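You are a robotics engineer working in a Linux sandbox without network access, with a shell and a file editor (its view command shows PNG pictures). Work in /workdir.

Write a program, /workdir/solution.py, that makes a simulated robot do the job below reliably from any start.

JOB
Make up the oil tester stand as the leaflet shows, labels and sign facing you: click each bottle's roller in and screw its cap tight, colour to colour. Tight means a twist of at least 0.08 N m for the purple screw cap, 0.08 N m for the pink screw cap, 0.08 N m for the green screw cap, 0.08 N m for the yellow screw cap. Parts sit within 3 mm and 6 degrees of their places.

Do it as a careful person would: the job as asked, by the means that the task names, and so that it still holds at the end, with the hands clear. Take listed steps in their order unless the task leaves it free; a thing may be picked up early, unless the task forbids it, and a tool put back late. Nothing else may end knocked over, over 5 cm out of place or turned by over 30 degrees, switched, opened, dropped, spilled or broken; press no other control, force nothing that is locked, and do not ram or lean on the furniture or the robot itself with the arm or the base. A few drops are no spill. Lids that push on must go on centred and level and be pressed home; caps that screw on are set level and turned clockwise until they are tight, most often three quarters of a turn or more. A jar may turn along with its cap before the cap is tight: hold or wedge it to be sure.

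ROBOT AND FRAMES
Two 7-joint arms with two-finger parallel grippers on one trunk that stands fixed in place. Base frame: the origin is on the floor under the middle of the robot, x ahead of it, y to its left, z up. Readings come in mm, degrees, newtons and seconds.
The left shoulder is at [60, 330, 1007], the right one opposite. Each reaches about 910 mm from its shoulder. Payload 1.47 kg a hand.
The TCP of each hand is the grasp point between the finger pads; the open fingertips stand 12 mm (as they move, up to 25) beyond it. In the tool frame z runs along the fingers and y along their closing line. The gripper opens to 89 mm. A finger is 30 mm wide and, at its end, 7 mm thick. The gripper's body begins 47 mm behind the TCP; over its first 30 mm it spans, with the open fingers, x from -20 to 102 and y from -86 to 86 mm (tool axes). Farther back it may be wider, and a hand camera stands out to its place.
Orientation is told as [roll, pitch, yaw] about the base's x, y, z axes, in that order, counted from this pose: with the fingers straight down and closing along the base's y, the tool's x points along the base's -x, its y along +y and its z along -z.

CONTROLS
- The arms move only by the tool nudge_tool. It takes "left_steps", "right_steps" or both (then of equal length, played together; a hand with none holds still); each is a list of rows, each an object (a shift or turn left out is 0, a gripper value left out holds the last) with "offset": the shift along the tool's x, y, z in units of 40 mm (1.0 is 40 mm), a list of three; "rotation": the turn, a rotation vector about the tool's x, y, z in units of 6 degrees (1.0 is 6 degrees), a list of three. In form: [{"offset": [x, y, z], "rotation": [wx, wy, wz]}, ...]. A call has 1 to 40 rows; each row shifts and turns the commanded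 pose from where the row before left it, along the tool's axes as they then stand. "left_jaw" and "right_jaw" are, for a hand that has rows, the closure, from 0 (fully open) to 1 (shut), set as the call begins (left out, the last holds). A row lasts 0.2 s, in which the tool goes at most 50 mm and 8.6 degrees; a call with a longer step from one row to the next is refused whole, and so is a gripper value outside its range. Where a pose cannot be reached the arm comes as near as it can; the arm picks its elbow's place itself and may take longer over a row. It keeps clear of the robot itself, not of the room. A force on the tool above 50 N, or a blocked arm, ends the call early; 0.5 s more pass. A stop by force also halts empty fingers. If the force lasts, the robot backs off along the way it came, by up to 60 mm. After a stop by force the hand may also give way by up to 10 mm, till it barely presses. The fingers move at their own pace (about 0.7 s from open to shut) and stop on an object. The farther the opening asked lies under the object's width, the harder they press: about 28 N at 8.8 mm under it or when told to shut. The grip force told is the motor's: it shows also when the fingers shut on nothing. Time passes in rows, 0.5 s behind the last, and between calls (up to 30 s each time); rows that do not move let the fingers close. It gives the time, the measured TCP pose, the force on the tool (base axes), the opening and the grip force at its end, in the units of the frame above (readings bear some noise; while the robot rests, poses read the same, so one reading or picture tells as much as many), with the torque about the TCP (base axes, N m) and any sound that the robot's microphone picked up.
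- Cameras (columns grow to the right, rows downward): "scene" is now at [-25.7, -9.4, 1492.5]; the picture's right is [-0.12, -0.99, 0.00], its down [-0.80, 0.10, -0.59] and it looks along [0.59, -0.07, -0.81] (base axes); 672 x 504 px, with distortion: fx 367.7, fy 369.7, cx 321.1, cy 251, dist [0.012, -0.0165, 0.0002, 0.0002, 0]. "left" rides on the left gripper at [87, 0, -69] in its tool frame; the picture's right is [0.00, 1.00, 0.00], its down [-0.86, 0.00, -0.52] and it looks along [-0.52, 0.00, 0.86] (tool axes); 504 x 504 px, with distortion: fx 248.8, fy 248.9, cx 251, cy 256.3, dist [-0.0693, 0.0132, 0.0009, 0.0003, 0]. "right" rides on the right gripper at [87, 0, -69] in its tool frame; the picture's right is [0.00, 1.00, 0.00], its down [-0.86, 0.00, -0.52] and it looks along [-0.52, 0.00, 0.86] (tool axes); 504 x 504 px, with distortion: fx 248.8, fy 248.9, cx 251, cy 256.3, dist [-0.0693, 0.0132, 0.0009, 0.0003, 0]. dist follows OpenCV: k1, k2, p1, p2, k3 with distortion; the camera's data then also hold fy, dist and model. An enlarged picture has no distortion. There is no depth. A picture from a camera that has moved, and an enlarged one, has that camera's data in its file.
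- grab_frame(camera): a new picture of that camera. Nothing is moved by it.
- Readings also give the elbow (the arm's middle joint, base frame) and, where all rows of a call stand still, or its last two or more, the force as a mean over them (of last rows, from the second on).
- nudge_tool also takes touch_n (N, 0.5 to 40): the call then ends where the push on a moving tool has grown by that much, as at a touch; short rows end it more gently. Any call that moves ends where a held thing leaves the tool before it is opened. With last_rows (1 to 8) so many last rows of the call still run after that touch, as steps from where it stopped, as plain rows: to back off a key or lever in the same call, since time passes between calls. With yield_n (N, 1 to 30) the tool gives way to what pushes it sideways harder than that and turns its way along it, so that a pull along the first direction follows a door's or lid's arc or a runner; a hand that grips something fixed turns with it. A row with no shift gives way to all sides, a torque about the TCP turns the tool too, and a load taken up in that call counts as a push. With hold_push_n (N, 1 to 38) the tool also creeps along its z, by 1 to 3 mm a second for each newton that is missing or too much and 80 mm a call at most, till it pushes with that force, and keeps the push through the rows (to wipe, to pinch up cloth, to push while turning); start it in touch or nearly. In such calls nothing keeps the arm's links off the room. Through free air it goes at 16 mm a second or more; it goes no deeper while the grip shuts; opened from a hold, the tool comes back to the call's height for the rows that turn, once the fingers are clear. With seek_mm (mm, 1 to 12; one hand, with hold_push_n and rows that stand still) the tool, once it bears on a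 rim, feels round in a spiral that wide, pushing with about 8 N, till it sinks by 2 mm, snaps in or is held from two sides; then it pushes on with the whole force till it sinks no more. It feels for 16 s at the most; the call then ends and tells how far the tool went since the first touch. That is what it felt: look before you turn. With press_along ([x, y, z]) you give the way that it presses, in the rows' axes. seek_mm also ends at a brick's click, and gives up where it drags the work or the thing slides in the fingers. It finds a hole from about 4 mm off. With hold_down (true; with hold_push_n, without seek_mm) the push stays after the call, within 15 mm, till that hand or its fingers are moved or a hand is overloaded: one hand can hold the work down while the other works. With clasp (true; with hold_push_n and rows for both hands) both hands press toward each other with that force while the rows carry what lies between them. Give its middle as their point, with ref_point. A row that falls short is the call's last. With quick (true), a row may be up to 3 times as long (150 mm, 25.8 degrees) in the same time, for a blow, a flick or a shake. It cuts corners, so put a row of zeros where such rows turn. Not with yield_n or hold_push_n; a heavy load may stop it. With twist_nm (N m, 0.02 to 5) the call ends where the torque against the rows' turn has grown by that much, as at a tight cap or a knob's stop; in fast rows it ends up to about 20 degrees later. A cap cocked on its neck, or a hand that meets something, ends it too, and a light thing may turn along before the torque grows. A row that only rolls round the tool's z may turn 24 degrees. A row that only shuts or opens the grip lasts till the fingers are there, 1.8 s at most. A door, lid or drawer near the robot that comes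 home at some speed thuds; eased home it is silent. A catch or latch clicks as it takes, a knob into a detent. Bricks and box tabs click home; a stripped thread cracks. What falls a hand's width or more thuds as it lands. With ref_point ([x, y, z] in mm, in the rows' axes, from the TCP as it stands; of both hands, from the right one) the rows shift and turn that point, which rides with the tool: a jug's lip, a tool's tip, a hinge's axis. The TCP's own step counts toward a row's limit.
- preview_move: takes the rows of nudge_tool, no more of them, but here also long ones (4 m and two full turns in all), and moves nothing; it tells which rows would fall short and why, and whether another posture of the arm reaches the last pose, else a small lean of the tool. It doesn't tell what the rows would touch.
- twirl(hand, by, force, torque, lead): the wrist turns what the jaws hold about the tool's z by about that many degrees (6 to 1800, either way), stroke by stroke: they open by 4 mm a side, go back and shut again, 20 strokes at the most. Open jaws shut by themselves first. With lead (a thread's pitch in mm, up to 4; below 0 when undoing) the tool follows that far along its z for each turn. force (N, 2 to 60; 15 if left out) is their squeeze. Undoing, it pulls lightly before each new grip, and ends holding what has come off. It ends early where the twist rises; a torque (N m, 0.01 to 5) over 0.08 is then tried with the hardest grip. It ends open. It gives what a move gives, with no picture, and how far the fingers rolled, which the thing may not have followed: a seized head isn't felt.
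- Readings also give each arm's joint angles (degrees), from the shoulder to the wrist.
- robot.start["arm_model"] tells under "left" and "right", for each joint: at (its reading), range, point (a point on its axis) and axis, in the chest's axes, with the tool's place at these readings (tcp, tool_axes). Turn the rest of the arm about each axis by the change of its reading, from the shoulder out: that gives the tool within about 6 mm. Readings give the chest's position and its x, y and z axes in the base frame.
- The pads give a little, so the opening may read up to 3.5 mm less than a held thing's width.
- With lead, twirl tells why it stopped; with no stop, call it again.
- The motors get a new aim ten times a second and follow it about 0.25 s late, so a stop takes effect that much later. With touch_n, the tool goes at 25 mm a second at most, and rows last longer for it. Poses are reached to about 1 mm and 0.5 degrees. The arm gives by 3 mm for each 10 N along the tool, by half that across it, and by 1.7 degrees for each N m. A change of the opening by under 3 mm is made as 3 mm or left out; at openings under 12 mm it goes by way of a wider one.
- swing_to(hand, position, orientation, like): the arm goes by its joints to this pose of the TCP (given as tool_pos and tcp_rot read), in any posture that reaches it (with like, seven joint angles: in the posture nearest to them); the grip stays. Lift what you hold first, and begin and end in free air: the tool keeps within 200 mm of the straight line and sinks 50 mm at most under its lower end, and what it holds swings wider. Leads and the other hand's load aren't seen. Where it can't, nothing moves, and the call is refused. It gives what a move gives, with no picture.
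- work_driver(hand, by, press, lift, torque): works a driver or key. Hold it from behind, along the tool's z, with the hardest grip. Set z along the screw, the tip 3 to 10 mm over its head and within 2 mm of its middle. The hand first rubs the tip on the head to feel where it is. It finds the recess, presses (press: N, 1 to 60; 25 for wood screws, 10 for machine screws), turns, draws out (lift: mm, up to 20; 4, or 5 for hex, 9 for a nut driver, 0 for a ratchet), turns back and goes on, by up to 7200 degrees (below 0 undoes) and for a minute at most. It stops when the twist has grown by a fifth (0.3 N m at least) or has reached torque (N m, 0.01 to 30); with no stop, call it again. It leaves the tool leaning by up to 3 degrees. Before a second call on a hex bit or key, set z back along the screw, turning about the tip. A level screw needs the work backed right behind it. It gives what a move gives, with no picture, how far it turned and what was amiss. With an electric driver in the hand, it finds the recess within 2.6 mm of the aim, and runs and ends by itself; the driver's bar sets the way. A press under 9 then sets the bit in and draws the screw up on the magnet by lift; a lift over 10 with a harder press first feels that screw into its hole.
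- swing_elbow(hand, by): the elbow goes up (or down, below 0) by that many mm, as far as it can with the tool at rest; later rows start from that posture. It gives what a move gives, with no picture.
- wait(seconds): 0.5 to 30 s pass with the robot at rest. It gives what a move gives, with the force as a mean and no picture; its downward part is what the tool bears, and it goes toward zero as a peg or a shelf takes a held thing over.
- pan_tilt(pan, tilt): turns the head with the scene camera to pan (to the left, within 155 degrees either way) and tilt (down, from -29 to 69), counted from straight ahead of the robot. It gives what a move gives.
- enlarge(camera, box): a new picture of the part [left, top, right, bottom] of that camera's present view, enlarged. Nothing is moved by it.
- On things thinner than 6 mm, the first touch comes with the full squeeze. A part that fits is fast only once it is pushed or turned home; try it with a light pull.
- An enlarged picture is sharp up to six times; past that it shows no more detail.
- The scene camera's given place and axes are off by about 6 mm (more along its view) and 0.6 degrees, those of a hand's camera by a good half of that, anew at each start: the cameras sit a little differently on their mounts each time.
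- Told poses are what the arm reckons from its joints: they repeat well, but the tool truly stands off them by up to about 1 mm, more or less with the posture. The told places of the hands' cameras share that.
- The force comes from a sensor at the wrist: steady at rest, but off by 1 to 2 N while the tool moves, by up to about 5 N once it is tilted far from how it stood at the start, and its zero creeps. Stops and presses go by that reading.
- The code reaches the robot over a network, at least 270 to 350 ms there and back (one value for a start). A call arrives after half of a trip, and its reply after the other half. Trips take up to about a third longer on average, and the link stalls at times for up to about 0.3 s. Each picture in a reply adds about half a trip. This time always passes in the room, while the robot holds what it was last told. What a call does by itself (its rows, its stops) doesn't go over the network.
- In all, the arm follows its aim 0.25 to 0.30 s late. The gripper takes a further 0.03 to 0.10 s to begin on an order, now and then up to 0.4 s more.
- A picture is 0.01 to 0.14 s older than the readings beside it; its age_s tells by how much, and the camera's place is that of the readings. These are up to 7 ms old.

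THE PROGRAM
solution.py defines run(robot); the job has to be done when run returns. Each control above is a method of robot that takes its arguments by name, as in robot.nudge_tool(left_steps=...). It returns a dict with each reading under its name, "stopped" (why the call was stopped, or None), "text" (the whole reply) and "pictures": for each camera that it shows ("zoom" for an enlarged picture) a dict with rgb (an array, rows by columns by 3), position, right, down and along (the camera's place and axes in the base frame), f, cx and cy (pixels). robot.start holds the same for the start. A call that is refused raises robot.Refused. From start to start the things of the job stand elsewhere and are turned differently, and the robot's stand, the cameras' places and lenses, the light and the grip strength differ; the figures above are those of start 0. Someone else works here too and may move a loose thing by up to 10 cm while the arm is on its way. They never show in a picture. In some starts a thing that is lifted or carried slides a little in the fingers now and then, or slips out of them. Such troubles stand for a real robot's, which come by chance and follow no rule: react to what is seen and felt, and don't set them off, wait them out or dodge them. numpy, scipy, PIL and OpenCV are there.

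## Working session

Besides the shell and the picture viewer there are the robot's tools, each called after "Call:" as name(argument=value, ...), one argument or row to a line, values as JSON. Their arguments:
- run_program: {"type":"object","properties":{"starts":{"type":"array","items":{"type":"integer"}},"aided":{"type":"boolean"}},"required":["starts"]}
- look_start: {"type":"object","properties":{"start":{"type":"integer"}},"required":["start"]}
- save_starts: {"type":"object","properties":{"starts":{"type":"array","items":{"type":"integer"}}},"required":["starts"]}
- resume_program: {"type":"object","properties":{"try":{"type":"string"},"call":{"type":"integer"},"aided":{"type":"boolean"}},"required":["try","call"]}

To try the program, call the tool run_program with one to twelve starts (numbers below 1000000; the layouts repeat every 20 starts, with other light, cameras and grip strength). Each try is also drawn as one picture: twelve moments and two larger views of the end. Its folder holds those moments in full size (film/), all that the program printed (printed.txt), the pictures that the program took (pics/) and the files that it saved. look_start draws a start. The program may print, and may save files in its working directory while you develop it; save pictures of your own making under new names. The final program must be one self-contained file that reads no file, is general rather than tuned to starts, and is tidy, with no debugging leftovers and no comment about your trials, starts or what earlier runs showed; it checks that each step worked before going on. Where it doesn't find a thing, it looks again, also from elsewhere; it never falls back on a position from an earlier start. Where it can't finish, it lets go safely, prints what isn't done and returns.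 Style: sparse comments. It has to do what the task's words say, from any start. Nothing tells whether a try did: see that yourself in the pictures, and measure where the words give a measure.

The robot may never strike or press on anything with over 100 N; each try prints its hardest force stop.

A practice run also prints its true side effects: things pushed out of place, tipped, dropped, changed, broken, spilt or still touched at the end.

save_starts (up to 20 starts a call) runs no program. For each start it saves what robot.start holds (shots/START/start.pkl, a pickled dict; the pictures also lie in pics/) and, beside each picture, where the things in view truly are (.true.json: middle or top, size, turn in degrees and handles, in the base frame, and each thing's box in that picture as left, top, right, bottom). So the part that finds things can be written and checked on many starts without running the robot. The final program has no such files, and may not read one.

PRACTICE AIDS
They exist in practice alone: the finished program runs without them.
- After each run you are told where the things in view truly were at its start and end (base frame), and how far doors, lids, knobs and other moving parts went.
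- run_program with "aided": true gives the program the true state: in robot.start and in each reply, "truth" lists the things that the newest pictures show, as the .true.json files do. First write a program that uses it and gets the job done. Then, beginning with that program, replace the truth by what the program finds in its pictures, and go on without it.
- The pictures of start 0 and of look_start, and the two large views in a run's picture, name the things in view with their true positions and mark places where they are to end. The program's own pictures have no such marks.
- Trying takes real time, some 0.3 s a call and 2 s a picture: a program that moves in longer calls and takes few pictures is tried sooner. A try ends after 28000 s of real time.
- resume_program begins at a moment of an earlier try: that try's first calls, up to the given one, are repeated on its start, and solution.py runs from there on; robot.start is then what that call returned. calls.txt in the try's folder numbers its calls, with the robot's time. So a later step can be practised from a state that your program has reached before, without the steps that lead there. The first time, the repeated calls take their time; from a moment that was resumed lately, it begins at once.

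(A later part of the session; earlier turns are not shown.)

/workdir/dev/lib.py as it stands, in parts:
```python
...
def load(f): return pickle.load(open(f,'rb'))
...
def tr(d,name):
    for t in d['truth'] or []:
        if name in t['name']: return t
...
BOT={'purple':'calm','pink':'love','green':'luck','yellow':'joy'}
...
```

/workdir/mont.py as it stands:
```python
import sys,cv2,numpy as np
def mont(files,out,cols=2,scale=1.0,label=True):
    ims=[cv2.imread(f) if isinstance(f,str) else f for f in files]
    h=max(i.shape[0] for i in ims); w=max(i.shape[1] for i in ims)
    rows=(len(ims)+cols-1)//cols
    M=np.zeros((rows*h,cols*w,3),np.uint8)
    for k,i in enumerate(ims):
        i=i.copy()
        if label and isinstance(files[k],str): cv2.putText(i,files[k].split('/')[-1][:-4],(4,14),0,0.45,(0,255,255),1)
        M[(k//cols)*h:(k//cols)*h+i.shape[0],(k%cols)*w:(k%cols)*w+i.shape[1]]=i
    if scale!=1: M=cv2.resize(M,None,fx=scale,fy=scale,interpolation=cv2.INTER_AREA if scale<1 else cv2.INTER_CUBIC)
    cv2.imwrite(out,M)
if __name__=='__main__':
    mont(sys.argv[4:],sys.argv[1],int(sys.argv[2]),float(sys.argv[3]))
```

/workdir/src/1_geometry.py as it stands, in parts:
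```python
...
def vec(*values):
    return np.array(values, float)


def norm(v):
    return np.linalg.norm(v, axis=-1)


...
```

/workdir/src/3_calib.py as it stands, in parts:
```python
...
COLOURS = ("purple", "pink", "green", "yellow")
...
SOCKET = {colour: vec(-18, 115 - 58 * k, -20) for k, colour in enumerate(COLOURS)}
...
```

Call:
run_program(
  starts=[20,21,24,25,26,27,31,32,33,34,35,37],
  aided=true,
)

```text
start 20: the program ran to its end; ended at 1443 s after 671 calls; force stops 0; side effects: none; picture: runs/034_start20/film.png
truly, at the start (base frame, mm): calm blend bottle middle [732.0, -200.0, 787.0], turned -76.0 degrees; love blend bottle middle [735.0, -275.0, 787.0], turned -112.0 degrees; luck blend bottle middle [732.0, 220.0, 787.0], turned -99.0 degrees; joy blend bottle middle [735.0, 295.0, 787.0], turned -63.0 degrees; oil sign middle [809.0, 255.0, 813.0], turned -90.0 degrees; scent strip holder middle [802.0, -235.0, 788.0], turned 0.0 degrees; purple roller middle [602.0, 225.0, 764.0], turned 0.0 degrees; purple screw cap middle [665.0, -270.0, 766.0], turned 0.0 degrees; pink roller middle [602.0, -260.0, 764.0], turned 0.0 degrees; pink screw cap middle [665.0, 220.0, 766.0], turned 0.0 degrees; green roller middle [602.0, -205.0, 764.0], turned 0.0 degrees; green screw cap middle [665.0, 290.0, 766.0], turned 0.0 degrees; yellow roller middle [602.0, 280.0, 764.0], turned 0.0 degrees; yellow screw cap middle [665.0, -200.0, 766.0], turned 0.0 degrees; oil work board middle [702.0, 10.0, 753.0], turned -90.0 degrees; door middle [0.0, -672.0, 999.0], turned to 0.0 degrees (shut 0.0, open 100.0)
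truly, at the end (base frame, mm): calm blend bottle middle [719.0, 124.0, 797.0], turned -93.0 degrees; love blend bottle middle [719.0, 66.0, 797.0], turned -92.0 degrees; luck blend bottle middle [719.0, 8.0, 797.0], turned -92.0 degrees; joy blend bottle middle [719.0, -50.0, 797.0], turned -92.0 degrees; oil sign middle [776.0, 36.0, 825.0], turned -90.0 degrees; scent strip holder middle [731.0, -107.0, 804.0], turned 75.0 degrees; purple roller middle [719.0, 124.0, 839.0], turned -20.0 degrees; purple screw cap middle [719.0, 124.0, 839.0], turned 77.0 degrees; pink screw cap middle [719.0, 66.0, 839.0], turned 35.0 degrees; green screw cap middle [719.0, 8.0, 839.0], turned 31.0 degrees; yellow roller middle [719.0, -50.0, 839.0], turned -77.0 degrees; yellow screw cap middle [719.0, -50.0, 839.0], turned 80.0 degrees; moon t-shirt middle [785.0, 531.0, 775.0], its own corners (two of the hem, then the upper outer ends) [[810.0, 471.0, 741.0], [763.0, 522.0, 741.0], [797.0, 635.0, 742.0], [825.0, 555.0, 741.0]], the middle of its top edge [806.0, 547.0, 817.0], 17% lying open; oil work board middle [702.0, 10.0, 753.0], turned -90.0 degrees; tester stand middle [737.0, 9.0, 764.0], turned -90.0 degrees
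truly, parts that move: door turns from 0 (shut) to 100 (open) degrees: 0 at the start, 0 to 0 on the way, 0 at the end
 end t1443 calls 671 pics 101 real 791

start 21: the program ran to its end; ended at 1455 s after 665 calls; force stops 0; side effects: none; picture: runs/034_start21/film.png
truly, at the start (base frame, mm): calm blend bottle middle [732.0, -200.0, 787.0], turned -76.0 degrees; love blend bottle middle [735.0, -275.0, 787.0], turned -112.0 degrees; luck blend bottle middle [732.0, 220.0, 787.0], turned -99.0 degrees; joy blend bottle middle [735.0, 295.0, 787.0], turned -63.0 degrees; oil sign middle [809.0, 255.0, 813.0], turned -90.0 degrees; scent strip holder middle [802.0, -235.0, 788.0], turned 0.0 degrees; purple roller middle [602.0, 225.0, 764.0], turned 0.0 degrees; purple screw cap middle [665.0, -270.0, 766.0], turned 0.0 degrees; pink roller middle [602.0, -260.0, 764.0], turned 0.0 degrees; pink screw cap middle [665.0, 220.0, 766.0], turned 0.0 degrees; green roller middle [602.0, -205.0, 764.0], turned 0.0 degrees; green screw cap middle [665.0, 290.0, 766.0], turned 0.0 degrees; yellow roller middle [602.0, 280.0, 764.0], turned 0.0 degrees; yellow screw cap middle [665.0, -200.0, 766.0], turned 0.0 degrees; oil work board middle [702.0, 10.0, 753.0], turned -90.0 degrees
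truly, at the end (base frame, mm): calm blend bottle middle [719.0, 123.0, 797.0], turned -92.0 degrees; love blend bottle middle [719.0, 65.0, 797.0], turned -92.0 degrees; luck blend bottle middle [719.0, 7.0, 797.0], turned -92.0 degrees; joy blend bottle middle [719.0, -51.0, 797.0], turned -93.0 degrees; oil sign middle [776.0, 35.0, 825.0], turned -90.0 degrees; scent strip holder middle [730.0, -109.0, 804.0], turned 75.0 degrees; purple roller middle [719.0, 123.0, 839.0], turned -20.0 degrees; purple screw cap middle [719.0, 123.0, 839.0], turned 77.0 degrees; pink roller middle [719.0, 65.0, 839.0], turned 29.0 degrees; pink screw cap middle [719.0, 65.0, 839.0], turned 37.0 degrees; green roller middle [719.0, 7.0, 839.0], turned 26.0 degrees; green screw cap middle [719.0, 7.0, 839.0], turned 32.0 degrees; yellow roller middle [719.0, -51.0, 839.0], turned -33.0 degrees; yellow screw cap middle [719.0, -51.0, 839.0], turned 79.0 degrees; moon t-shirt middle [785.0, 531.0, 775.0], its own corners (two of the hem, then the upper outer ends) [[810.0, 471.0, 741.0], [763.0, 522.0, 741.0], [797.0, 635.0, 742.0], [825.0, 555.0, 741.0]], the middle of its top edge [806.0, 547.0, 817.0], 17% lying open; oil work board middle [702.0, 9.0, 753.0], turned -90.0 degrees
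 end t1455 calls 665 pics 100 real 809

start 24: the program ran to its end; ended at 1440 s after 660 calls; force stops 0; side effects: none; picture: runs/034_start24/film.png
truly, at the start (base frame, mm): calm blend bottle middle [732.0, -200.0, 787.0], turned -76.0 degrees; love blend bottle middle [735.0, -275.0, 787.0], turned -112.0 degrees; luck blend bottle middle [732.0, 220.0, 787.0], turned -99.0 degrees; joy blend bottle middle [735.0, 295.0, 787.0], turned -63.0 degrees; oil sign middle [809.0, 255.0, 813.0], turned -90.0 degrees; scent strip holder middle [802.0, -235.0, 788.0], turned 0.0 degrees; purple roller middle [602.0, 225.0, 764.0], turned 0.0 degrees; purple screw cap middle [665.0, -270.0, 766.0], turned 0.0 degrees; pink roller middle [602.0, -260.0, 764.0], turned 0.0 degrees; pink screw cap middle [665.0, 220.0, 766.0], turned 0.0 degrees; green roller middle [602.0, -205.0, 764.0], turned 0.0 degrees; green screw cap middle [665.0, 290.0, 766.0], turned 0.0 degrees; yellow roller middle [602.0, 280.0, 764.0], turned 0.0 degrees; yellow screw cap middle [665.0, -200.0, 766.0], turned 0.0 degrees; door middle [0.0, -672.0, 999.0], turned to 0.0 degrees (shut 0.0, open 100.0)
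truly, at the end (base frame, mm): calm blend bottle middle [721.0, 123.0, 797.0], turned -93.0 degrees; love blend bottle middle [720.0, 65.0, 797.0], turned -92.0 degrees; luck blend bottle middle [720.0, 7.0, 797.0], turned -93.0 degrees; joy blend bottle middle [720.0, -51.0, 797.0], turned -93.0 degrees; oil sign middle [777.0, 35.0, 825.0], turned -90.0 degrees; scent strip holder middle [732.0, -110.0, 804.0], turned 74.0 degrees; purple roller middle [721.0, 123.0, 839.0], turned -20.0 degrees; purple screw cap middle [721.0, 123.0, 839.0], turned 69.0 degrees; pink screw cap middle [720.0, 65.0, 839.0], turned 36.0 degrees; green screw cap middle [720.0, 7.0, 839.0], turned 32.0 degrees; yellow roller middle [720.0, -51.0, 839.0], turned -58.0 degrees; yellow screw cap middle [720.0, -51.0, 839.0], turned 80.0 degrees; moon t-shirt middle [785.0, 531.0, 775.0], its own corners (two of the hem, then the upper outer ends) [[810.0, 471.0, 741.0], [763.0, 522.0, 741.0], [797.0, 635.0, 742.0], [825.0, 555.0, 741.0]], the middle of its top edge [806.0, 547.0, 817.0], 17% lying open; oil work board middle [702.0, 9.0, 753.0], turned -90.0 degrees; tester stand middle [738.0, 8.0, 764.0], turned -90.0 degrees
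truly, parts that move: door turns from 0 (shut) to 100 (open) degrees: 0 at the start, 0 to 0 on the way, 0 at the end
[purple-cap p66: the grip missed]  end t1440 calls 660 pics 103 real 802

start 25: the program ran to its end; ended at 1424 s after 716 calls; force stops 0; side effects: none; picture: runs/034_start25/film.png
truly, at the start (base frame, mm): calm blend bottle middle [732.0, -200.0, 787.0], turned -76.0 degrees; love blend bottle middle [735.0, -275.0, 787.0], turned -112.0 degrees; luck blend bottle middle [732.0, 220.0, 787.0], turned -99.0 degrees; joy blend bottle middle [735.0, 295.0, 787.0], turned -63.0 degrees; oil sign middle [809.0, 255.0, 813.0], turned -90.0 degrees; scent strip holder middle [802.0, -235.0, 788.0], turned 0.0 degrees; purple roller middle [602.0, 225.0, 764.0], turned 0.0 degrees; purple screw cap middle [665.0, -270.0, 766.0], turned 0.0 degrees; pink roller middle [602.0, -260.0, 764.0], turned 0.0 degrees; pink screw cap middle [665.0, 220.0, 766.0], turned 0.0 degrees; green roller middle [602.0, -205.0, 764.0], turned 0.0 degrees; green screw cap middle [665.0, 290.0, 766.0], turned 0.0 degrees; yellow roller middle [602.0, 280.0, 764.0], turned 0.0 degrees; yellow screw cap middle [665.0, -200.0, 766.0], turned 0.0 degrees; oil work board middle [702.0, 10.0, 753.0], turned -90.0 degrees; tester stand middle [737.0, 10.0, 764.0], turned -90.0 degrees
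truly, at the end (base frame, mm): calm blend bottle middle [721.0, 125.0, 797.0], turned -92.0 degrees; love blend bottle middle [721.0, 67.0, 797.0], turned -93.0 degrees; luck blend bottle middle [720.0, 9.0, 797.0], turned -92.0 degrees; joy blend bottle middle [720.0, -49.0, 797.0], turned -93.0 degrees; oil sign middle [777.0, 38.0, 825.0], turned -90.0 degrees; scent strip holder middle [734.0, -107.0, 804.0], turned 75.0 degrees; purple roller middle [721.0, 125.0, 839.0], turned -20.0 degrees; purple screw cap middle [721.0, 125.0, 839.0], turned 77.0 degrees; pink screw cap middle [721.0, 67.0, 839.0], turned 36.0 degrees; green screw cap middle [720.0, 9.0, 839.0], turned 32.0 degrees; yellow roller middle [720.0, -49.0, 839.0], turned -33.0 degrees; yellow screw cap middle [720.0, -49.0, 839.0], turned 81.0 degrees; moon t-shirt middle [785.0, 531.0, 775.0], its own corners (two of the hem, then the upper outer ends) [[810.0, 471.0, 741.0], [763.0, 522.0, 741.0], [797.0, 635.0, 742.0], [825.0, 555.0, 741.0]], the middle of its top edge [806.0, 547.0, 817.0], 17% lying open; oil work board middle [702.0, 10.0, 753.0], turned -90.0 degrees; tester stand middle [738.0, 10.0, 764.0], turned -90.0 degrees
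 end t1424 calls 716 pics 108 real 810

start 26: the program ran to its end; ended at 1383 s after 674 calls; force stops 0; side effects: none; picture: runs/034_start26/film.png
truly, at the start (base frame, mm): calm blend bottle middle [732.0, -200.0, 787.0], turned -76.0 degrees; love blend bottle middle [735.0, -275.0, 787.0], turned -112.0 degrees; luck blend bottle middle [732.0, 220.0, 787.0], turned -99.0 degrees; joy blend bottle middle [735.0, 295.0, 787.0], turned -63.0 degrees; oil sign middle [809.0, 255.0, 813.0], turned -90.0 degrees; scent strip holder middle [802.0, -235.0, 788.0], turned 0.0 degrees; purple roller middle [602.0, 225.0, 764.0], turned 0.0 degrees; purple screw cap middle [665.0, -270.0, 766.0], turned 0.0 degrees; pink roller middle [602.0, -260.0, 764.0], turned 0.0 degrees; pink screw cap middle [665.0, 220.0, 766.0], turned 0.0 degrees; green roller middle [602.0, -205.0, 764.0], turned 0.0 degrees; green screw cap middle [665.0, 290.0, 766.0], turned 0.0 degrees; yellow roller middle [602.0, 280.0, 764.0], turned 0.0 degrees; yellow screw cap middle [665.0, -200.0, 766.0], turned 0.0 degrees; door middle [0.0, -672.0, 999.0], turned to 0.0 degrees (shut 0.0, open 100.0)
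truly, at the end (base frame, mm): calm blend bottle middle [719.0, 123.0, 797.0], turned -92.0 degrees; love blend bottle middle [719.0, 65.0, 797.0], turned -92.0 degrees; luck blend bottle middle [719.0, 8.0, 797.0], turned -93.0 degrees; joy blend bottle middle [718.0, -50.0, 797.0], turned -93.0 degrees; oil sign middle [775.0, 37.0, 825.0], turned -90.0 degrees; scent strip holder middle [730.0, -109.0, 804.0], turned 75.0 degrees; purple roller middle [719.0, 123.0, 839.0], turned -19.0 degrees; purple screw cap middle [719.0, 123.0, 839.0], turned 78.0 degrees; pink screw cap middle [719.0, 65.0, 839.0], turned 36.0 degrees; green screw cap middle [719.0, 8.0, 839.0], turned 31.0 degrees; yellow roller middle [718.0, -50.0, 839.0], turned -32.0 degrees; yellow screw cap middle [718.0, -50.0, 839.0], turned 81.0 degrees; moon t-shirt middle [785.0, 531.0, 775.0], its own corners (two of the hem, then the upper outer ends) [[810.0, 471.0, 741.0], [763.0, 522.0, 741.0], [797.0, 635.0, 742.0], [825.0, 555.0, 741.0]], the middle of its top edge [806.0, 547.0, 817.0], 17% lying open; oil work board middle [702.0, 10.0, 753.0], turned -90.0 degrees; tester stand middle [737.0, 8.0, 764.0], turned -90.0 degrees
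truly, parts that move: door turns from 0 (shut) to 100 (open) degrees: 0 at the start, 0 to 0 on the way, 0 at the end
 end t1383 calls 674 pics 101 real 778

start 27: the program ran to its end; ended at 1637 s after 860 calls; force stops 0; side effects: none; picture: runs/034_start27/film.png
truly, at the start (base frame, mm): calm blend bottle middle [732.0, -200.0, 787.0], turned -76.0 degrees; love blend bottle middle [735.0, -275.0, 787.0], turned -112.0 degrees; luck blend bottle middle [732.0, 220.0, 787.0], turned -99.0 degrees; joy blend bottle middle [735.0, 295.0, 787.0], turned -63.0 degrees; oil sign middle [809.0, 255.0, 813.0], turned -90.0 degrees; scent strip holder middle [802.0, -235.0, 788.0], turned 0.0 degrees; purple roller middle [602.0, 225.0, 764.0], turned 0.0 degrees; purple screw cap middle [665.0, -270.0, 766.0], turned 0.0 degrees; pink roller middle [602.0, -260.0, 764.0], turned 0.0 degrees; pink screw cap middle [665.0, 220.0, 766.0], turned 0.0 degrees; green roller middle [602.0, -205.0, 764.0], turned 0.0 degrees; green screw cap middle [665.0, 290.0, 766.0], turned 0.0 degrees; yellow roller middle [602.0, 280.0, 764.0], turned 0.0 degrees; yellow screw cap middle [665.0, -200.0, 766.0], turned 0.0 degrees
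truly, at the end (base frame, mm): calm blend bottle middle [721.0, 124.0, 797.0], turned -93.0 degrees; love blend bottle middle [721.0, 66.0, 797.0], turned -93.0 degrees; luck blend bottle middle [721.0, 8.0, 797.0], turned -93.0 degrees; joy blend bottle middle [721.0, -50.0, 797.0], turned -92.0 degrees; oil sign middle [777.0, 38.0, 825.0], turned -90.0 degrees; scent strip holder middle [735.0, -109.0, 804.0], turned 75.0 degrees; purple roller middle [721.0, 124.0, 839.0], turned -20.0 degrees; purple screw cap middle [721.0, 124.0, 839.0], turned 77.0 degrees; pink roller middle [721.0, 66.0, 839.0], turned 28.0 degrees; pink screw cap middle [721.0, 66.0, 839.0], turned 110.0 degrees; green roller middle [721.0, 8.0, 839.0], turned 25.0 degrees; green screw cap middle [721.0, 8.0, 839.0], turned 32.0 degrees; yellow roller middle [721.0, -50.0, 839.0], turned -32.0 degrees; yellow screw cap middle [721.0, -50.0, 839.0], turned 81.0 degrees; moon t-shirt middle [785.0, 531.0, 775.0], its own corners (two of the hem, then the upper outer ends) [[810.0, 471.0, 741.0], [763.0, 522.0, 741.0], [797.0, 635.0, 742.0], [825.0, 555.0, 741.0]], the middle of its top edge [806.0, 547.0, 817.0], 17% lying open; oil work board middle [703.0, 10.0, 753.0], turned -90.0 degrees
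[yellow-bottle p55: it won't go in] [pink-cap p98: the grip missed] [holder p123: it has moved]  end t1637 calls 860 pics 136 real 913

start 31: the program ran to its end; ended at 1467 s after 707 calls; force stops 0; side effects: none; picture: runs/034_start31/film.png
truly, at the start (base frame, mm): calm blend bottle middle [732.0, -200.0, 787.0], turned -76.0 degrees; love blend bottle middle [735.0, -275.0, 787.0], turned -112.0 degrees; luck blend bottle middle [732.0, 220.0, 787.0], turned -99.0 degrees; joy blend bottle middle [735.0, 295.0, 787.0], turned -63.0 degrees; oil sign middle [809.0, 255.0, 813.0], turned -90.0 degrees; scent strip holder middle [802.0, -235.0, 788.0], turned 0.0 degrees; purple roller middle [602.0, 225.0, 764.0], turned 0.0 degrees; purple screw cap middle [665.0, -270.0, 766.0], turned 0.0 degrees; pink roller middle [602.0, -260.0, 764.0], turned 0.0 degrees; pink screw cap middle [665.0, 220.0, 766.0], turned 0.0 degrees; green roller middle [602.0, -205.0, 764.0], turned 0.0 degrees; green screw cap middle [665.0, 290.0, 766.0], turned 0.0 degrees; yellow roller middle [602.0, 280.0, 764.0], turned 0.0 degrees; yellow screw cap middle [665.0, -200.0, 766.0], turned 0.0 degrees
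truly, at the end (base frame, mm): calm blend bottle middle [718.0, 124.0, 797.0], turned -92.0 degrees; love blend bottle middle [718.0, 66.0, 797.0], turned -92.0 degrees; luck blend bottle middle [718.0, 8.0, 797.0], turned -92.0 degrees; joy blend bottle middle [718.0, -50.0, 797.0], turned -92.0 degrees; oil sign middle [774.0, 36.0, 825.0], turned -90.0 degrees; scent strip holder middle [731.0, -107.0, 804.0], turned 75.0 degrees; purple roller middle [718.0, 124.0, 839.0], turned -20.0 degrees; purple screw cap middle [718.0, 124.0, 839.0], turned 77.0 degrees; pink screw cap middle [718.0, 66.0, 839.0], turned 36.0 degrees; green screw cap middle [718.0, 8.0, 839.0], turned 29.0 degrees; yellow roller middle [718.0, -50.0, 839.0], turned -32.0 degrees; yellow screw cap middle [718.0, -50.0, 839.0], turned 81.0 degrees; moon t-shirt middle [785.0, 531.0, 775.0], its own corners (two of the hem, then the upper outer ends) [[810.0, 471.0, 741.0], [763.0, 522.0, 741.0], [797.0, 635.0, 742.0], [825.0, 555.0, 741.0]], the middle of its top edge [806.0, 547.0, 817.0], 17% lying open; oil work board middle [702.0, 10.0, 753.0], turned -90.0 degrees; tester stand middle [736.0, 9.0, 764.0], turned -90.0 degrees
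[green-cap p78: the grip missed] [holder p93: it has moved]  end t1466 calls 707 pics 107 real 785

start 32: the program ran to its end; ended at 1422 s after 671 calls; force stops 0; side effects: none; picture: runs/034_start32/film.png
truly, at the start (base frame, mm): calm blend bottle middle [732.0, -200.0, 787.0], turned -76.0 degrees; love blend bottle middle [735.0, -275.0, 787.0], turned -112.0 degrees; luck blend bottle middle [732.0, 220.0, 787.0], turned -99.0 degrees; joy blend bottle middle [735.0, 295.0, 787.0], turned -63.0 degrees; oil sign middle [809.0, 255.0, 813.0], turned -90.0 degrees; scent strip holder middle [802.0, -235.0, 788.0], turned 0.0 degrees; purple roller middle [602.0, 225.0, 764.0], turned 0.0 degrees; purple screw cap middle [665.0, -270.0, 766.0], turned 0.0 degrees; pink roller middle [602.0, -260.0, 764.0], turned 0.0 degrees; pink screw cap middle [665.0, 220.0, 766.0], turned 0.0 degrees; green roller middle [602.0, -205.0, 764.0], turned 0.0 degrees; green screw cap middle [665.0, 290.0, 766.0], turned 0.0 degrees; yellow roller middle [602.0, 280.0, 764.0], turned 0.0 degrees; yellow screw cap middle [665.0, -200.0, 766.0], turned 0.0 degrees; door middle [0.0, -672.0, 999.0], turned to 0.0 degrees (shut 0.0, open 100.0)
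truly, at the end (base frame, mm): calm blend bottle middle [722.0, 123.0, 797.0], turned -92.0 degrees; love blend bottle middle [722.0, 65.0, 797.0], turned -93.0 degrees; luck blend bottle middle [722.0, 7.0, 797.0], turned -92.0 degrees; joy blend bottle middle [721.0, -51.0, 797.0], turned -93.0 degrees; oil sign middle [778.0, 36.0, 825.0], turned -90.0 degrees; scent strip holder middle [735.0, -111.0, 804.0], turned 74.0 degrees; purple roller middle [722.0, 123.0, 839.0], turned -20.0 degrees; purple screw cap middle [722.0, 123.0, 839.0], turned 77.0 degrees; pink screw cap middle [722.0, 65.0, 839.0], turned 36.0 degrees; green screw cap middle [722.0, 7.0, 839.0], turned 31.0 degrees; yellow roller middle [721.0, -51.0, 839.0], turned -32.0 degrees; yellow screw cap middle [721.0, -51.0, 839.0], turned 81.0 degrees; moon t-shirt middle [785.0, 531.0, 775.0], its own corners (two of the hem, then the upper outer ends) [[810.0, 471.0, 741.0], [763.0, 522.0, 741.0], [797.0, 635.0, 742.0], [825.0, 555.0, 741.0]], the middle of its top edge [806.0, 547.0, 817.0], 17% lying open; oil work board middle [703.0, 9.0, 753.0], turned -90.0 degrees; tester stand middle [740.0, 8.0, 764.0], turned -90.0 degrees
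truly, parts that move: door turns from 0 (shut) to 100 (open) degrees: 0 at the start, 0 to 0 on the way, 0 at the end
 end t1422 calls 671 pics 103 real 766

start 33: the program ran to its end; ended at 1564 s after 718 calls; force stops 0; side effects: none; picture: runs/034_start33/film.png
truly, at the start (base frame, mm): calm blend bottle middle [732.0, -200.0, 787.0], turned -76.0 degrees; love blend bottle middle [735.0, -275.0, 787.0], turned -112.0 degrees; luck blend bottle middle [732.0, 220.0, 787.0], turned -99.0 degrees; joy blend bottle middle [735.0, 295.0, 787.0], turned -63.0 degrees; oil sign middle [809.0, 255.0, 813.0], turned -90.0 degrees; scent strip holder middle [802.0, -235.0, 788.0], turned 0.0 degrees; purple roller middle [602.0, 225.0, 764.0], turned 0.0 degrees; purple screw cap middle [665.0, -270.0, 766.0], turned 0.0 degrees; pink roller middle [602.0, -260.0, 764.0], turned 0.0 degrees; pink screw cap middle [665.0, 220.0, 766.0], turned 0.0 degrees; green roller middle [602.0, -205.0, 764.0], turned 0.0 degrees; green screw cap middle [665.0, 290.0, 766.0], turned 0.0 degrees; yellow roller middle [602.0, 280.0, 764.0], turned 0.0 degrees; yellow screw cap middle [665.0, -200.0, 766.0], turned 0.0 degrees; oil work board middle [702.0, 10.0, 753.0], turned -90.0 degrees
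truly, at the end (base frame, mm): calm blend bottle middle [722.0, 124.0, 797.0], turned -92.0 degrees; love blend bottle middle [722.0, 66.0, 797.0], turned -93.0 degrees; luck blend bottle middle [722.0, 8.0, 797.0], turned -93.0 degrees; joy blend bottle middle [721.0, -50.0, 797.0], turned -92.0 degrees; oil sign middle [778.0, 37.0, 825.0], turned -90.0 degrees; scent strip holder middle [735.0, -109.0, 804.0], turned 75.0 degrees; purple roller middle [722.0, 124.0, 839.0], turned -19.0 degrees; purple screw cap middle [722.0, 124.0, 839.0], turned 77.0 degrees; pink screw cap middle [722.0, 66.0, 839.0], turned 36.0 degrees; green screw cap middle [722.0, 8.0, 839.0], turned 30.0 degrees; yellow roller middle [721.0, -50.0, 839.0], turned -32.0 degrees; yellow screw cap middle [721.0, -50.0, 839.0], turned 81.0 degrees; moon t-shirt middle [785.0, 531.0, 775.0], its own corners (two of the hem, then the upper outer ends) [[810.0, 471.0, 741.0], [763.0, 522.0, 741.0], [797.0, 635.0, 742.0], [825.0, 555.0, 741.0]], the middle of its top edge [806.0, 547.0, 817.0], 17% lying open; oil work board middle [703.0, 10.0, 753.0], turned -90.0 degrees; tester stand middle [740.0, 9.0, 764.0], turned -90.0 degrees
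[purple-bottle p20: the right arm can't re] [green-cap p84: the grip missed]  end t1564 calls 718 pics 109 real 834

start 34: the program ran to its end; ended at 1517 s after 749 calls; force stops 0; side effects: none; picture: runs/034_start34/film.png
truly, at the start (base frame, mm): calm blend bottle middle [732.0, -200.0, 787.0], turned -76.0 degrees; love blend bottle middle [735.0, -275.0, 787.0], turned -112.0 degrees; luck blend bottle middle [732.0, 220.0, 787.0], turned -99.0 degrees; joy blend bottle middle [735.0, 295.0, 787.0], turned -63.0 degrees; oil sign middle [809.0, 255.0, 813.0], turned -90.0 degrees; scent strip holder middle [802.0, -235.0, 788.0], turned 0.0 degrees; purple roller middle [602.0, 225.0, 764.0], turned 0.0 degrees; purple screw cap middle [665.0, -270.0, 766.0], turned 0.0 degrees; pink roller middle [602.0, -260.0, 764.0], turned 0.0 degrees; pink screw cap middle [665.0, 220.0, 766.0], turned 0.0 degrees; green roller middle [602.0, -205.0, 764.0], turned 0.0 degrees; green screw cap middle [665.0, 290.0, 766.0], turned 0.0 degrees; yellow roller middle [602.0, 280.0, 764.0], turned 0.0 degrees; yellow screw cap middle [665.0, -200.0, 766.0], turned 0.0 degrees; oil work board middle [702.0, 10.0, 753.0], turned -90.0 degrees; tester stand middle [737.0, 10.0, 764.0], turned -90.0 degrees
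truly, at the end (base frame, mm): calm blend bottle middle [719.0, 125.0, 797.0], turned -92.0 degrees; love blend bottle middle [719.0, 67.0, 797.0], turned -92.0 degrees; luck blend bottle middle [719.0, 9.0, 797.0], turned -93.0 degrees; joy blend bottle middle [719.0, -49.0, 797.0], turned -92.0 degrees; oil sign middle [776.0, 39.0, 825.0], turned -90.0 degrees; scent strip holder middle [732.0, -107.0, 804.0], turned 74.0 degrees; purple roller middle [719.0, 125.0, 839.0], turned -20.0 degrees; purple screw cap middle [719.0, 125.0, 839.0], turned 78.0 degrees; pink roller middle [719.0, 67.0, 839.0], turned 29.0 degrees; pink screw cap middle [719.0, 67.0, 839.0], turned 36.0 degrees; green roller middle [719.0, 9.0, 839.0], turned 24.0 degrees; green screw cap middle [719.0, 9.0, 839.0], turned 31.0 degrees; yellow roller middle [719.0, -49.0, 839.0], turned -32.0 degrees; yellow screw cap middle [719.0, -49.0, 839.0], turned 81.0 degrees; moon t-shirt middle [785.0, 531.0, 775.0], its own corners (two of the hem, then the upper outer ends) [[810.0, 471.0, 741.0], [763.0, 522.0, 741.0], [797.0, 635.0, 742.0], [825.0, 555.0, 741.0]], the middle of its top edge [806.0, 547.0, 817.0], 17% lying open; oil work board middle [702.0, 10.0, 753.0], turned -90.0 degrees
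 end t1517 calls 749 pics 114 real 813

start 35: the program ran to its end; ended at 1471 s after 681 calls; force stops 0; side effects: none; picture: runs/034_start35/film.png
truly, at the start (base frame, mm): calm blend bottle middle [732.0, -200.0, 787.0], turned -76.0 degrees; love blend bottle middle [735.0, -275.0, 787.0], turned -112.0 degrees; luck blend bottle middle [732.0, 220.0, 787.0], turned -99.0 degrees; joy blend bottle middle [735.0, 295.0, 787.0], turned -63.0 degrees; oil sign middle [809.0, 255.0, 813.0], turned -90.0 degrees; scent strip holder middle [802.0, -235.0, 788.0], turned 0.0 degrees; purple roller middle [602.0, 225.0, 764.0], turned 0.0 degrees; purple screw cap middle [665.0, -270.0, 766.0], turned 0.0 degrees; pink roller middle [602.0, -260.0, 764.0], turned 0.0 degrees; pink screw cap middle [665.0, 220.0, 766.0], turned 0.0 degrees; green roller middle [602.0, -205.0, 764.0], turned 0.0 degrees; green screw cap middle [665.0, 290.0, 766.0], turned 0.0 degrees; yellow roller middle [602.0, 280.0, 764.0], turned 0.0 degrees; yellow screw cap middle [665.0, -200.0, 766.0], turned 0.0 degrees; oil work board middle [702.0, 10.0, 753.0], turned -90.0 degrees; tester stand middle [737.0, 10.0, 764.0], turned -90.0 degrees
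truly, at the end (base frame, mm): calm blend bottle middle [722.0, 126.0, 797.0], turned -93.0 degrees; love blend bottle middle [721.0, 68.0, 797.0], turned -92.0 degrees; luck blend bottle middle [721.0, 10.0, 797.0], turned -93.0 degrees; joy blend bottle middle [721.0, -48.0, 797.0], turned -93.0 degrees; oil sign middle [778.0, 39.0, 825.0], turned -90.0 degrees; scent strip holder middle [735.0, -107.0, 804.0], turned 75.0 degrees; purple roller middle [722.0, 126.0, 839.0], turned -50.0 degrees; purple screw cap middle [722.0, 126.0, 839.0], turned 77.0 degrees; pink screw cap middle [721.0, 68.0, 839.0], turned 36.0 degrees; green screw cap middle [721.0, 10.0, 839.0], turned 31.0 degrees; yellow roller middle [721.0, -48.0, 839.0], turned -62.0 degrees; yellow screw cap middle [721.0, -48.0, 839.0], turned 81.0 degrees; moon t-shirt middle [785.0, 531.0, 775.0], its own corners (two of the hem, then the upper outer ends) [[810.0, 471.0, 741.0], [763.0, 522.0, 741.0], [797.0, 635.0, 742.0], [825.0, 555.0, 741.0]], the middle of its top edge [806.0, 547.0, 817.0], 17% lying open; oil work board middle [703.0, 10.0, 753.0], turned -90.0 degrees; tester stand middle [739.0, 10.0, 764.0], turned -90.0 degrees
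 end t1471 calls 681 pics 105 real 813

start 37: the program ran to its end; ended at 1408 s after 661 calls; force stops 0; side effects: none; picture: runs/034_start37/film.png
truly, at the start (base frame, mm): calm blend bottle middle [732.0, -200.0, 787.0], turned -76.0 degrees; love blend bottle middle [735.0, -275.0, 787.0], turned -112.0 degrees; luck blend bottle middle [732.0, 220.0, 787.0], turned -99.0 degrees; joy blend bottle middle [735.0, 295.0, 787.0], turned -63.0 degrees; oil sign middle [809.0, 255.0, 813.0], turned -90.0 degrees; scent strip holder middle [802.0, -235.0, 788.0], turned 0.0 degrees; purple roller middle [602.0, 225.0, 764.0], turned 0.0 degrees; purple screw cap middle [665.0, -270.0, 766.0], turned 0.0 degrees; pink roller middle [602.0, -260.0, 764.0], turned 0.0 degrees; pink screw cap middle [665.0, 220.0, 766.0], turned 0.0 degrees; green roller middle [602.0, -205.0, 764.0], turned 0.0 degrees; green screw cap middle [665.0, 290.0, 766.0], turned 0.0 degrees; yellow roller middle [602.0, 280.0, 764.0], turned 0.0 degrees; yellow screw cap middle [665.0, -200.0, 766.0], turned 0.0 degrees; oil work board middle [702.0, 10.0, 753.0], turned -90.0 degrees; tester stand middle [737.0, 10.0, 764.0], turned -90.0 degrees
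truly, at the end (base frame, mm): calm blend bottle middle [719.0, 124.0, 797.0], turned -92.0 degrees; love blend bottle middle [719.0, 66.0, 797.0], turned -92.0 degrees; luck blend bottle middle [719.0, 8.0, 797.0], turned -92.0 degrees; joy blend bottle middle [719.0, -50.0, 797.0], turned -93.0 degrees; oil sign middle [776.0, 37.0, 825.0], turned -90.0 degrees; scent strip holder middle [732.0, -108.0, 804.0], turned 74.0 degrees; purple roller middle [719.0, 124.0, 839.0], turned -20.0 degrees; purple screw cap middle [719.0, 124.0, 839.0], turned 77.0 degrees; pink roller middle [719.0, 66.0, 839.0], turned 29.0 degrees; pink screw cap middle [719.0, 66.0, 839.0], turned 36.0 degrees; green roller middle [719.0, 8.0, 839.0], turned 24.0 degrees; green screw cap middle [719.0, 8.0, 839.0], turned 31.0 degrees; yellow roller middle [719.0, -50.0, 839.0], turned -32.0 degrees; yellow screw cap middle [719.0, -50.0, 839.0], turned 80.0 degrees; moon t-shirt middle [785.0, 531.0, 775.0], its own corners (two of the hem, then the upper outer ends) [[810.0, 471.0, 741.0], [763.0, 522.0, 741.0], [797.0, 635.0, 742.0], [825.0, 555.0, 741.0]], the middle of its top edge [806.0, 547.0, 817.0], 17% lying open; oil work board middle [702.0, 10.0, 753.0], turned -90.0 degrees
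 end t1408 calls 661 pics 99 real 774
```

```bash
cd /workdir/dev && cat > h2.py <<'E'
from lib import *
# stand drift from placed bottles
for run in sys.argv[1:]:
    last=None;out=[]
    for f in sorted(glob.glob(f'/workdir/runs/{run}/*.pkl')):
        d=load(f);P=[]
        for c in COLOURS:
            t=tr(d,BOT[c])
            if t and abs(t['centre'][2]-797)<1 : P.append(vec(*t['centre'])[:2]-SOCKET[c][:2])
        t=tr(d,'tester stand')
        if t: P.append(vec(*t['centre'])[:2])
        if P:
            p=np.mean(P,0)
            if last is None or norm(p-last)>0.9: out.append(f"{f.split('/')[-1][:-4]} {p}");last=p
    print(run,' | '.join(out))
E
python3 h2.py 034_start32 034_start33 034_start35 034_start27; grep -A22 '== pink cap' ../runs/034_start32/log.txt | cut -c1-170; grep 'pink-cap' ../runs/034_start32/moves.txt | cut -c1-100 | sed -n 16,60p
```

```text
034_start32 002__calibrate [737.  10.] | 027_pink-bottle_survey [737.  11.] | 037_green-bottle_inspect [737.5   10.25] | 079_pink-cap_inspect [738.4   9.2] | 085_green-cap_inspect [739.    8.2]
034_start33 002__calibrate [737.  10.] | 019_purple-bottle_check_hold [737.  11.] | 070_purple-cap_survey [737.5   10.25] | 081_pink-cap_inspect [738.4   9.8] | 096_yellow-cap_inspect [739.8   9. ]
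034_start35 002__calibrate [737.  10.] | 023_pink-bottle_survey [737.  11.] | 041_purple-roller_survey [737.5   10.25] | 077_green-cap_survey [738.25  10.75] | 092_yellow-cap_inspect [739.2  10.8]
034_start27 002__calibrate [737.  10.] | 023_pink-bottle_survey [737.  11.] | 044_yellow-bottle_check_hold [737.25  10.  ] | 104_pink-cap_inspect [738.   9.] | 120_yellow-cap_inspect [739.   9.]
== pink cap t 753.3 stand P[739.    9.  778.6] yaw-0.2 axis[ 0.   0.  57.3]
  survey c387 p75   {'siS': [810, 255, 751], 'piC': [665, 220, 749], 'grC': [665, 290, 749], 'hoH': [804, -236, 749], 'yeC': [667, -201, 749]}
  locate c387 p75 P[664.8 220.1 748.6] yaw0.0 axis[ 0.   0.  57.3] 
  choose c387 p75 plan left h24 pick[ 0. 15.] place[38.3 15. ] spot[719.9  67.1 821.6] open36 
  pinpoint c389 p76 P[664.6 220.2 748.6] yaw-0.0 axis[ 0.   0.  57.3] 
  is_there c389 p76 True 
  follow_slide c401 p77 P[-5.7  0.  35.3] yaw-0.0 axis[ 14.8  -0.  -55.3] exp P[-6.2  0.  35.2] yaw-0.0 axis[ 14.8  -0.  -55.3]
  pinpoint c402 p78 P[719.9  65.7 758.6] yaw-0.2 axis[ 0.   0.  57.3] 
  sight_place c402 p78 [719.9  65.7 821.6] 
   c407 t804 l [716.8, 63.4, 862.5] [0.1, 15.0, -141.6] F [0.8, 0.9, -0.2] w 22.8 stopped in row 13 (left hand): the force on the tool changed by as muc 
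  seat c407 p78 None rest [-0.2 -0.1 -0.6]
   c439 t896 l [718.5, 70.4, 856.7] [-0.2, 15.0, 115.0] F [0.4, 0.9, 0.0] w 23.2 stopped in row 18 (left hand): the torque grew by the amount asked; th 
   c446 t913 l [716.6, 63.0, 856.6] [0.3, 15.0, -146.7] F [0.7, 1.5, 0.7] w 22.8 stopped in row 6 (left hand): the torque grew by the amount asked; the 
   c452 t922 l [717.1, 63.2, 856.0] [0.0, 15.1, -143.0] F [0.1, 1.0, 0.7] w 22.8 stopped in row 3 (left hand): the torque grew by the amount asked; the 
  screw c452 p78 None 
  pinpoint c456 p79 P[720.   65.5 821.6] yaw38.3 axis[-0.  -0.  57.3] 
  is_there c456 p79 True 
  inspect c456 p79 True 
  fit c456 p79 True 
== green cap t 928.7 stand P[737.8  10.1 778.6] yaw-0.1 axis[ 0.   0.  57.3]
  survey c462 p81   {'siS': [810, 255, 751], 'grC': [665, 290, 749], 'hoH': [804, -236, 749], 'yeC': [667, -201, 749]}
  locate c462 p81 P[664.8 290.1 748.6] yaw0.0 axis[ 0.   0.  57.3] 
  choose c462 p81 plan left h24 pick[ 0. 15.] place[34. 15.] spot[720.3   8.6 821.6] open36 
c400 l pink-cap move<travel<fit [667.6  25.9 911.3] [38 15  0] S595 J [ 34  41  -4  70 -12  64  74] 
c403 l pink-cap move<seat<fit [716.8  64.2 888.7] [38 15  0] S614 J [ 29  49  -5  61 -11  64  68] E 
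c404 l pink-cap settle<seat<fit [716.9  62.9 889.3] [38 15  0] S614 J [ 29  49  -5  60 -11  64  68] 
c405 l pink-cap settle<seat<fit [717.1  64.  889.1] [38 15  0] S614 J [ 29  49  -5  61 -11  64  68] 
c406 l pink-cap settle<seat<fit [717.   63.  889.3] [38 15  0] S614 J [ 29  49  -5  60 -11  64  68] 
c407 l pink-cap lower<seat<fit [716.8  63.4 862.5] [38 15  0] S610 J [ 29  50  -5  63 -11  61  69] E
c408 l pink-cap screw<secure<fit [717.   63.4 862.4] [38 15  0] S610 J [ 29  50  -5  63 -11  61  69]
c409 l pink-cap screw<secure<fit [719.7  69.9 861.5] [-82  15   0] S610 J [  0  54  31  62 -13  61 -
c410 l pink-cap screw<secure<fit [719.3  69.8 861.6] [-82  15   0] S610 J [  0  54  31  63 -13  61 -
c411 l pink-cap set_width<screw<secure<fit [718.9  68.7 861.8] [-82  15   0] S609 J [  0  54  31  63
c412 l pink-cap screw<secure<fit [716.8  64.2 861.4] [38 15  0] S610 J [ 30  50  -6  63 -10  61  69]
c413 l pink-cap set_width<screw<secure<fit [716.7  63.2 861.5] [38 15  0] S610 J [ 30  50  -6  63 -1
c414 l pink-cap screw<secure<fit [716.8  63.1 861.4] [38 15  0] S610 J [ 30  50  -6  63 -10  61  69]
c415 l pink-cap screw<secure<fit [719.4  70.4 860.6] [-81  15   0] S608 J [  0  54  31  64 -13  60 -
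c416 l pink-cap screw<secure<fit [719.8  70.3 860.6] [-82  15   0] S611 J [  0  54  31  62 -13  61 -
c417 l pink-cap set_width<screw<secure<fit [718.5  68.6 860.9] [-82  15   0] S610 J [  0  54  31  63
c418 l pink-cap screw<secure<fit [716.6  63.4 861.4] [39 15  0] S609 J [ 30  50  -6  63 -10  60  69]
c419 l pink-cap set_width<screw<secure<fit [716.6  63.4 860.3] [38 15  0] S609 J [ 29  50  -6  63 -1
c420 l pink-cap screw<secure<fit [716.7  63.4 860.3] [38 15  0] S609 J [ 29  50  -6  63 -10  60  69]
c421 l pink-cap screw<secure<fit [719.8  70.3 859.2] [-81  15   0] S609 J [  0  54  32  63 -14  61 -
c422 l pink-cap screw<secure<fit [719.6  70.  859.3] [-82  15   0] S609 J [  0  54  31  63 -14  61 -
c423 l pink-cap set_width<screw<secure<fit [719.2  68.3 859. ] [-82  15   0] S609 J [  0  54  32  63
c424 l pink-cap screw<secure<fit [717.1  63.4 859.4] [38 15  0] S610 J [ 29  50  -6  63 -10  61  69]
c425 l pink-cap set_width<screw<secure<fit [717.2  63.6 859.5] [38 15  0] S610 J [ 29  50  -6  63 -1
c426 l pink-cap screw<secure<fit [717.3  63.5 859.4] [38 15  0] S610 J [ 29  50  -6  63 -10  61  69]
c427 l pink-cap screw<secure<fit [719.7  70.  858.5] [-81  15   0] S609 J [  1  54  30  63 -12  61 -
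c428 l pink-cap screw<secure<fit [719.7  69.6 858.6] [-81  15   0] S610 J [  1  54  30  63 -13  61 -
c429 l pink-cap set_width<screw<secure<fit [718.9  68.6 858.6] [-82  15   0] S609 J [  1  54  30  63
c430 l pink-cap screw<secure<fit [716.6  63.3 857.8] [38 15  0] S609 J [ 29  50  -5  63 -11  61  69]
c431 l pink-cap set_width<screw<secure<fit [716.7  63.2 857.9] [38 15  0] S610 J [ 29  50  -5  63 -1
c432 l pink-cap screw<secure<fit [716.8  63.1 857.8] [38 15  0] S610 J [ 29  50  -5  63 -11  61  69]
c433 l pink-cap screw<secure<fit [719.5  70.2 857. ] [-82  15   0] S608 J [  0  54  31  64 -13  60 -
c434 l pink-cap screw<secure<fit [719.3  70.  857.1] [-82  15   0] S608 J [  0  54  31  64 -13  60 -
c435 l pink-cap set_width<screw<secure<fit [718.7  68.1 857.4] [-82  15   0] S609 J [  0  54  31  63
c436 l pink-cap screw<secure<fit [716.9  63.1 857.2] [38 15  0] S610 J [ 29  50  -5  63 -11  61  69]
c437 l pink-cap set_width<screw<secure<fit [716.8  63.1 857.5] [38 15  0] S610 J [ 29  50  -5  63 -1
c438 l pink-cap screw<secure<fit [717.   62.9 857.4] [38 15  0] S610 J [ 29  51  -5  63 -11  61  69]
c439 l pink-cap screw<secure<fit [718.5  70.4 856.7] [-65  15   0] S592 J [  1  49  27  71 -12  53 -
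c440 l pink-cap screw<secure<fit [719.6  69.9 856.6] [-81  15   0] S609 J [  0  54  30  63 -13  60 -
c441 l pink-cap screw<secure<fit [719.3  69.7 856.7] [-81  15   0] S608 J [  0  54  30  63 -13  60 -
c442 l pink-cap set_width<screw<secure<fit [719.3  69.7 856.7] [-81  15   0] S608 J [  0  54  30  64
c443 l pink-cap screw<secure<fit [716.5  62.2 856.6] [39 15  0] S610 J [30 51 -7 63 -9 60 69] E [ 28
c444 l pink-cap set_width<screw<secure<fit [716.9  62.6 856.7] [39 15  0] S610 J [ 30  51  -7  63 -1
c445 l pink-cap screw<secure<fit [717.   62.6 856.6] [39 15  0] S610 J [ 30  51  -7  63 -10  60  69]
c446 l pink-cap screw<secure<fit [716.6  63.  856.6] [33 15  0] S603 J [ 29  49  -6  66 -10  57  64]
```

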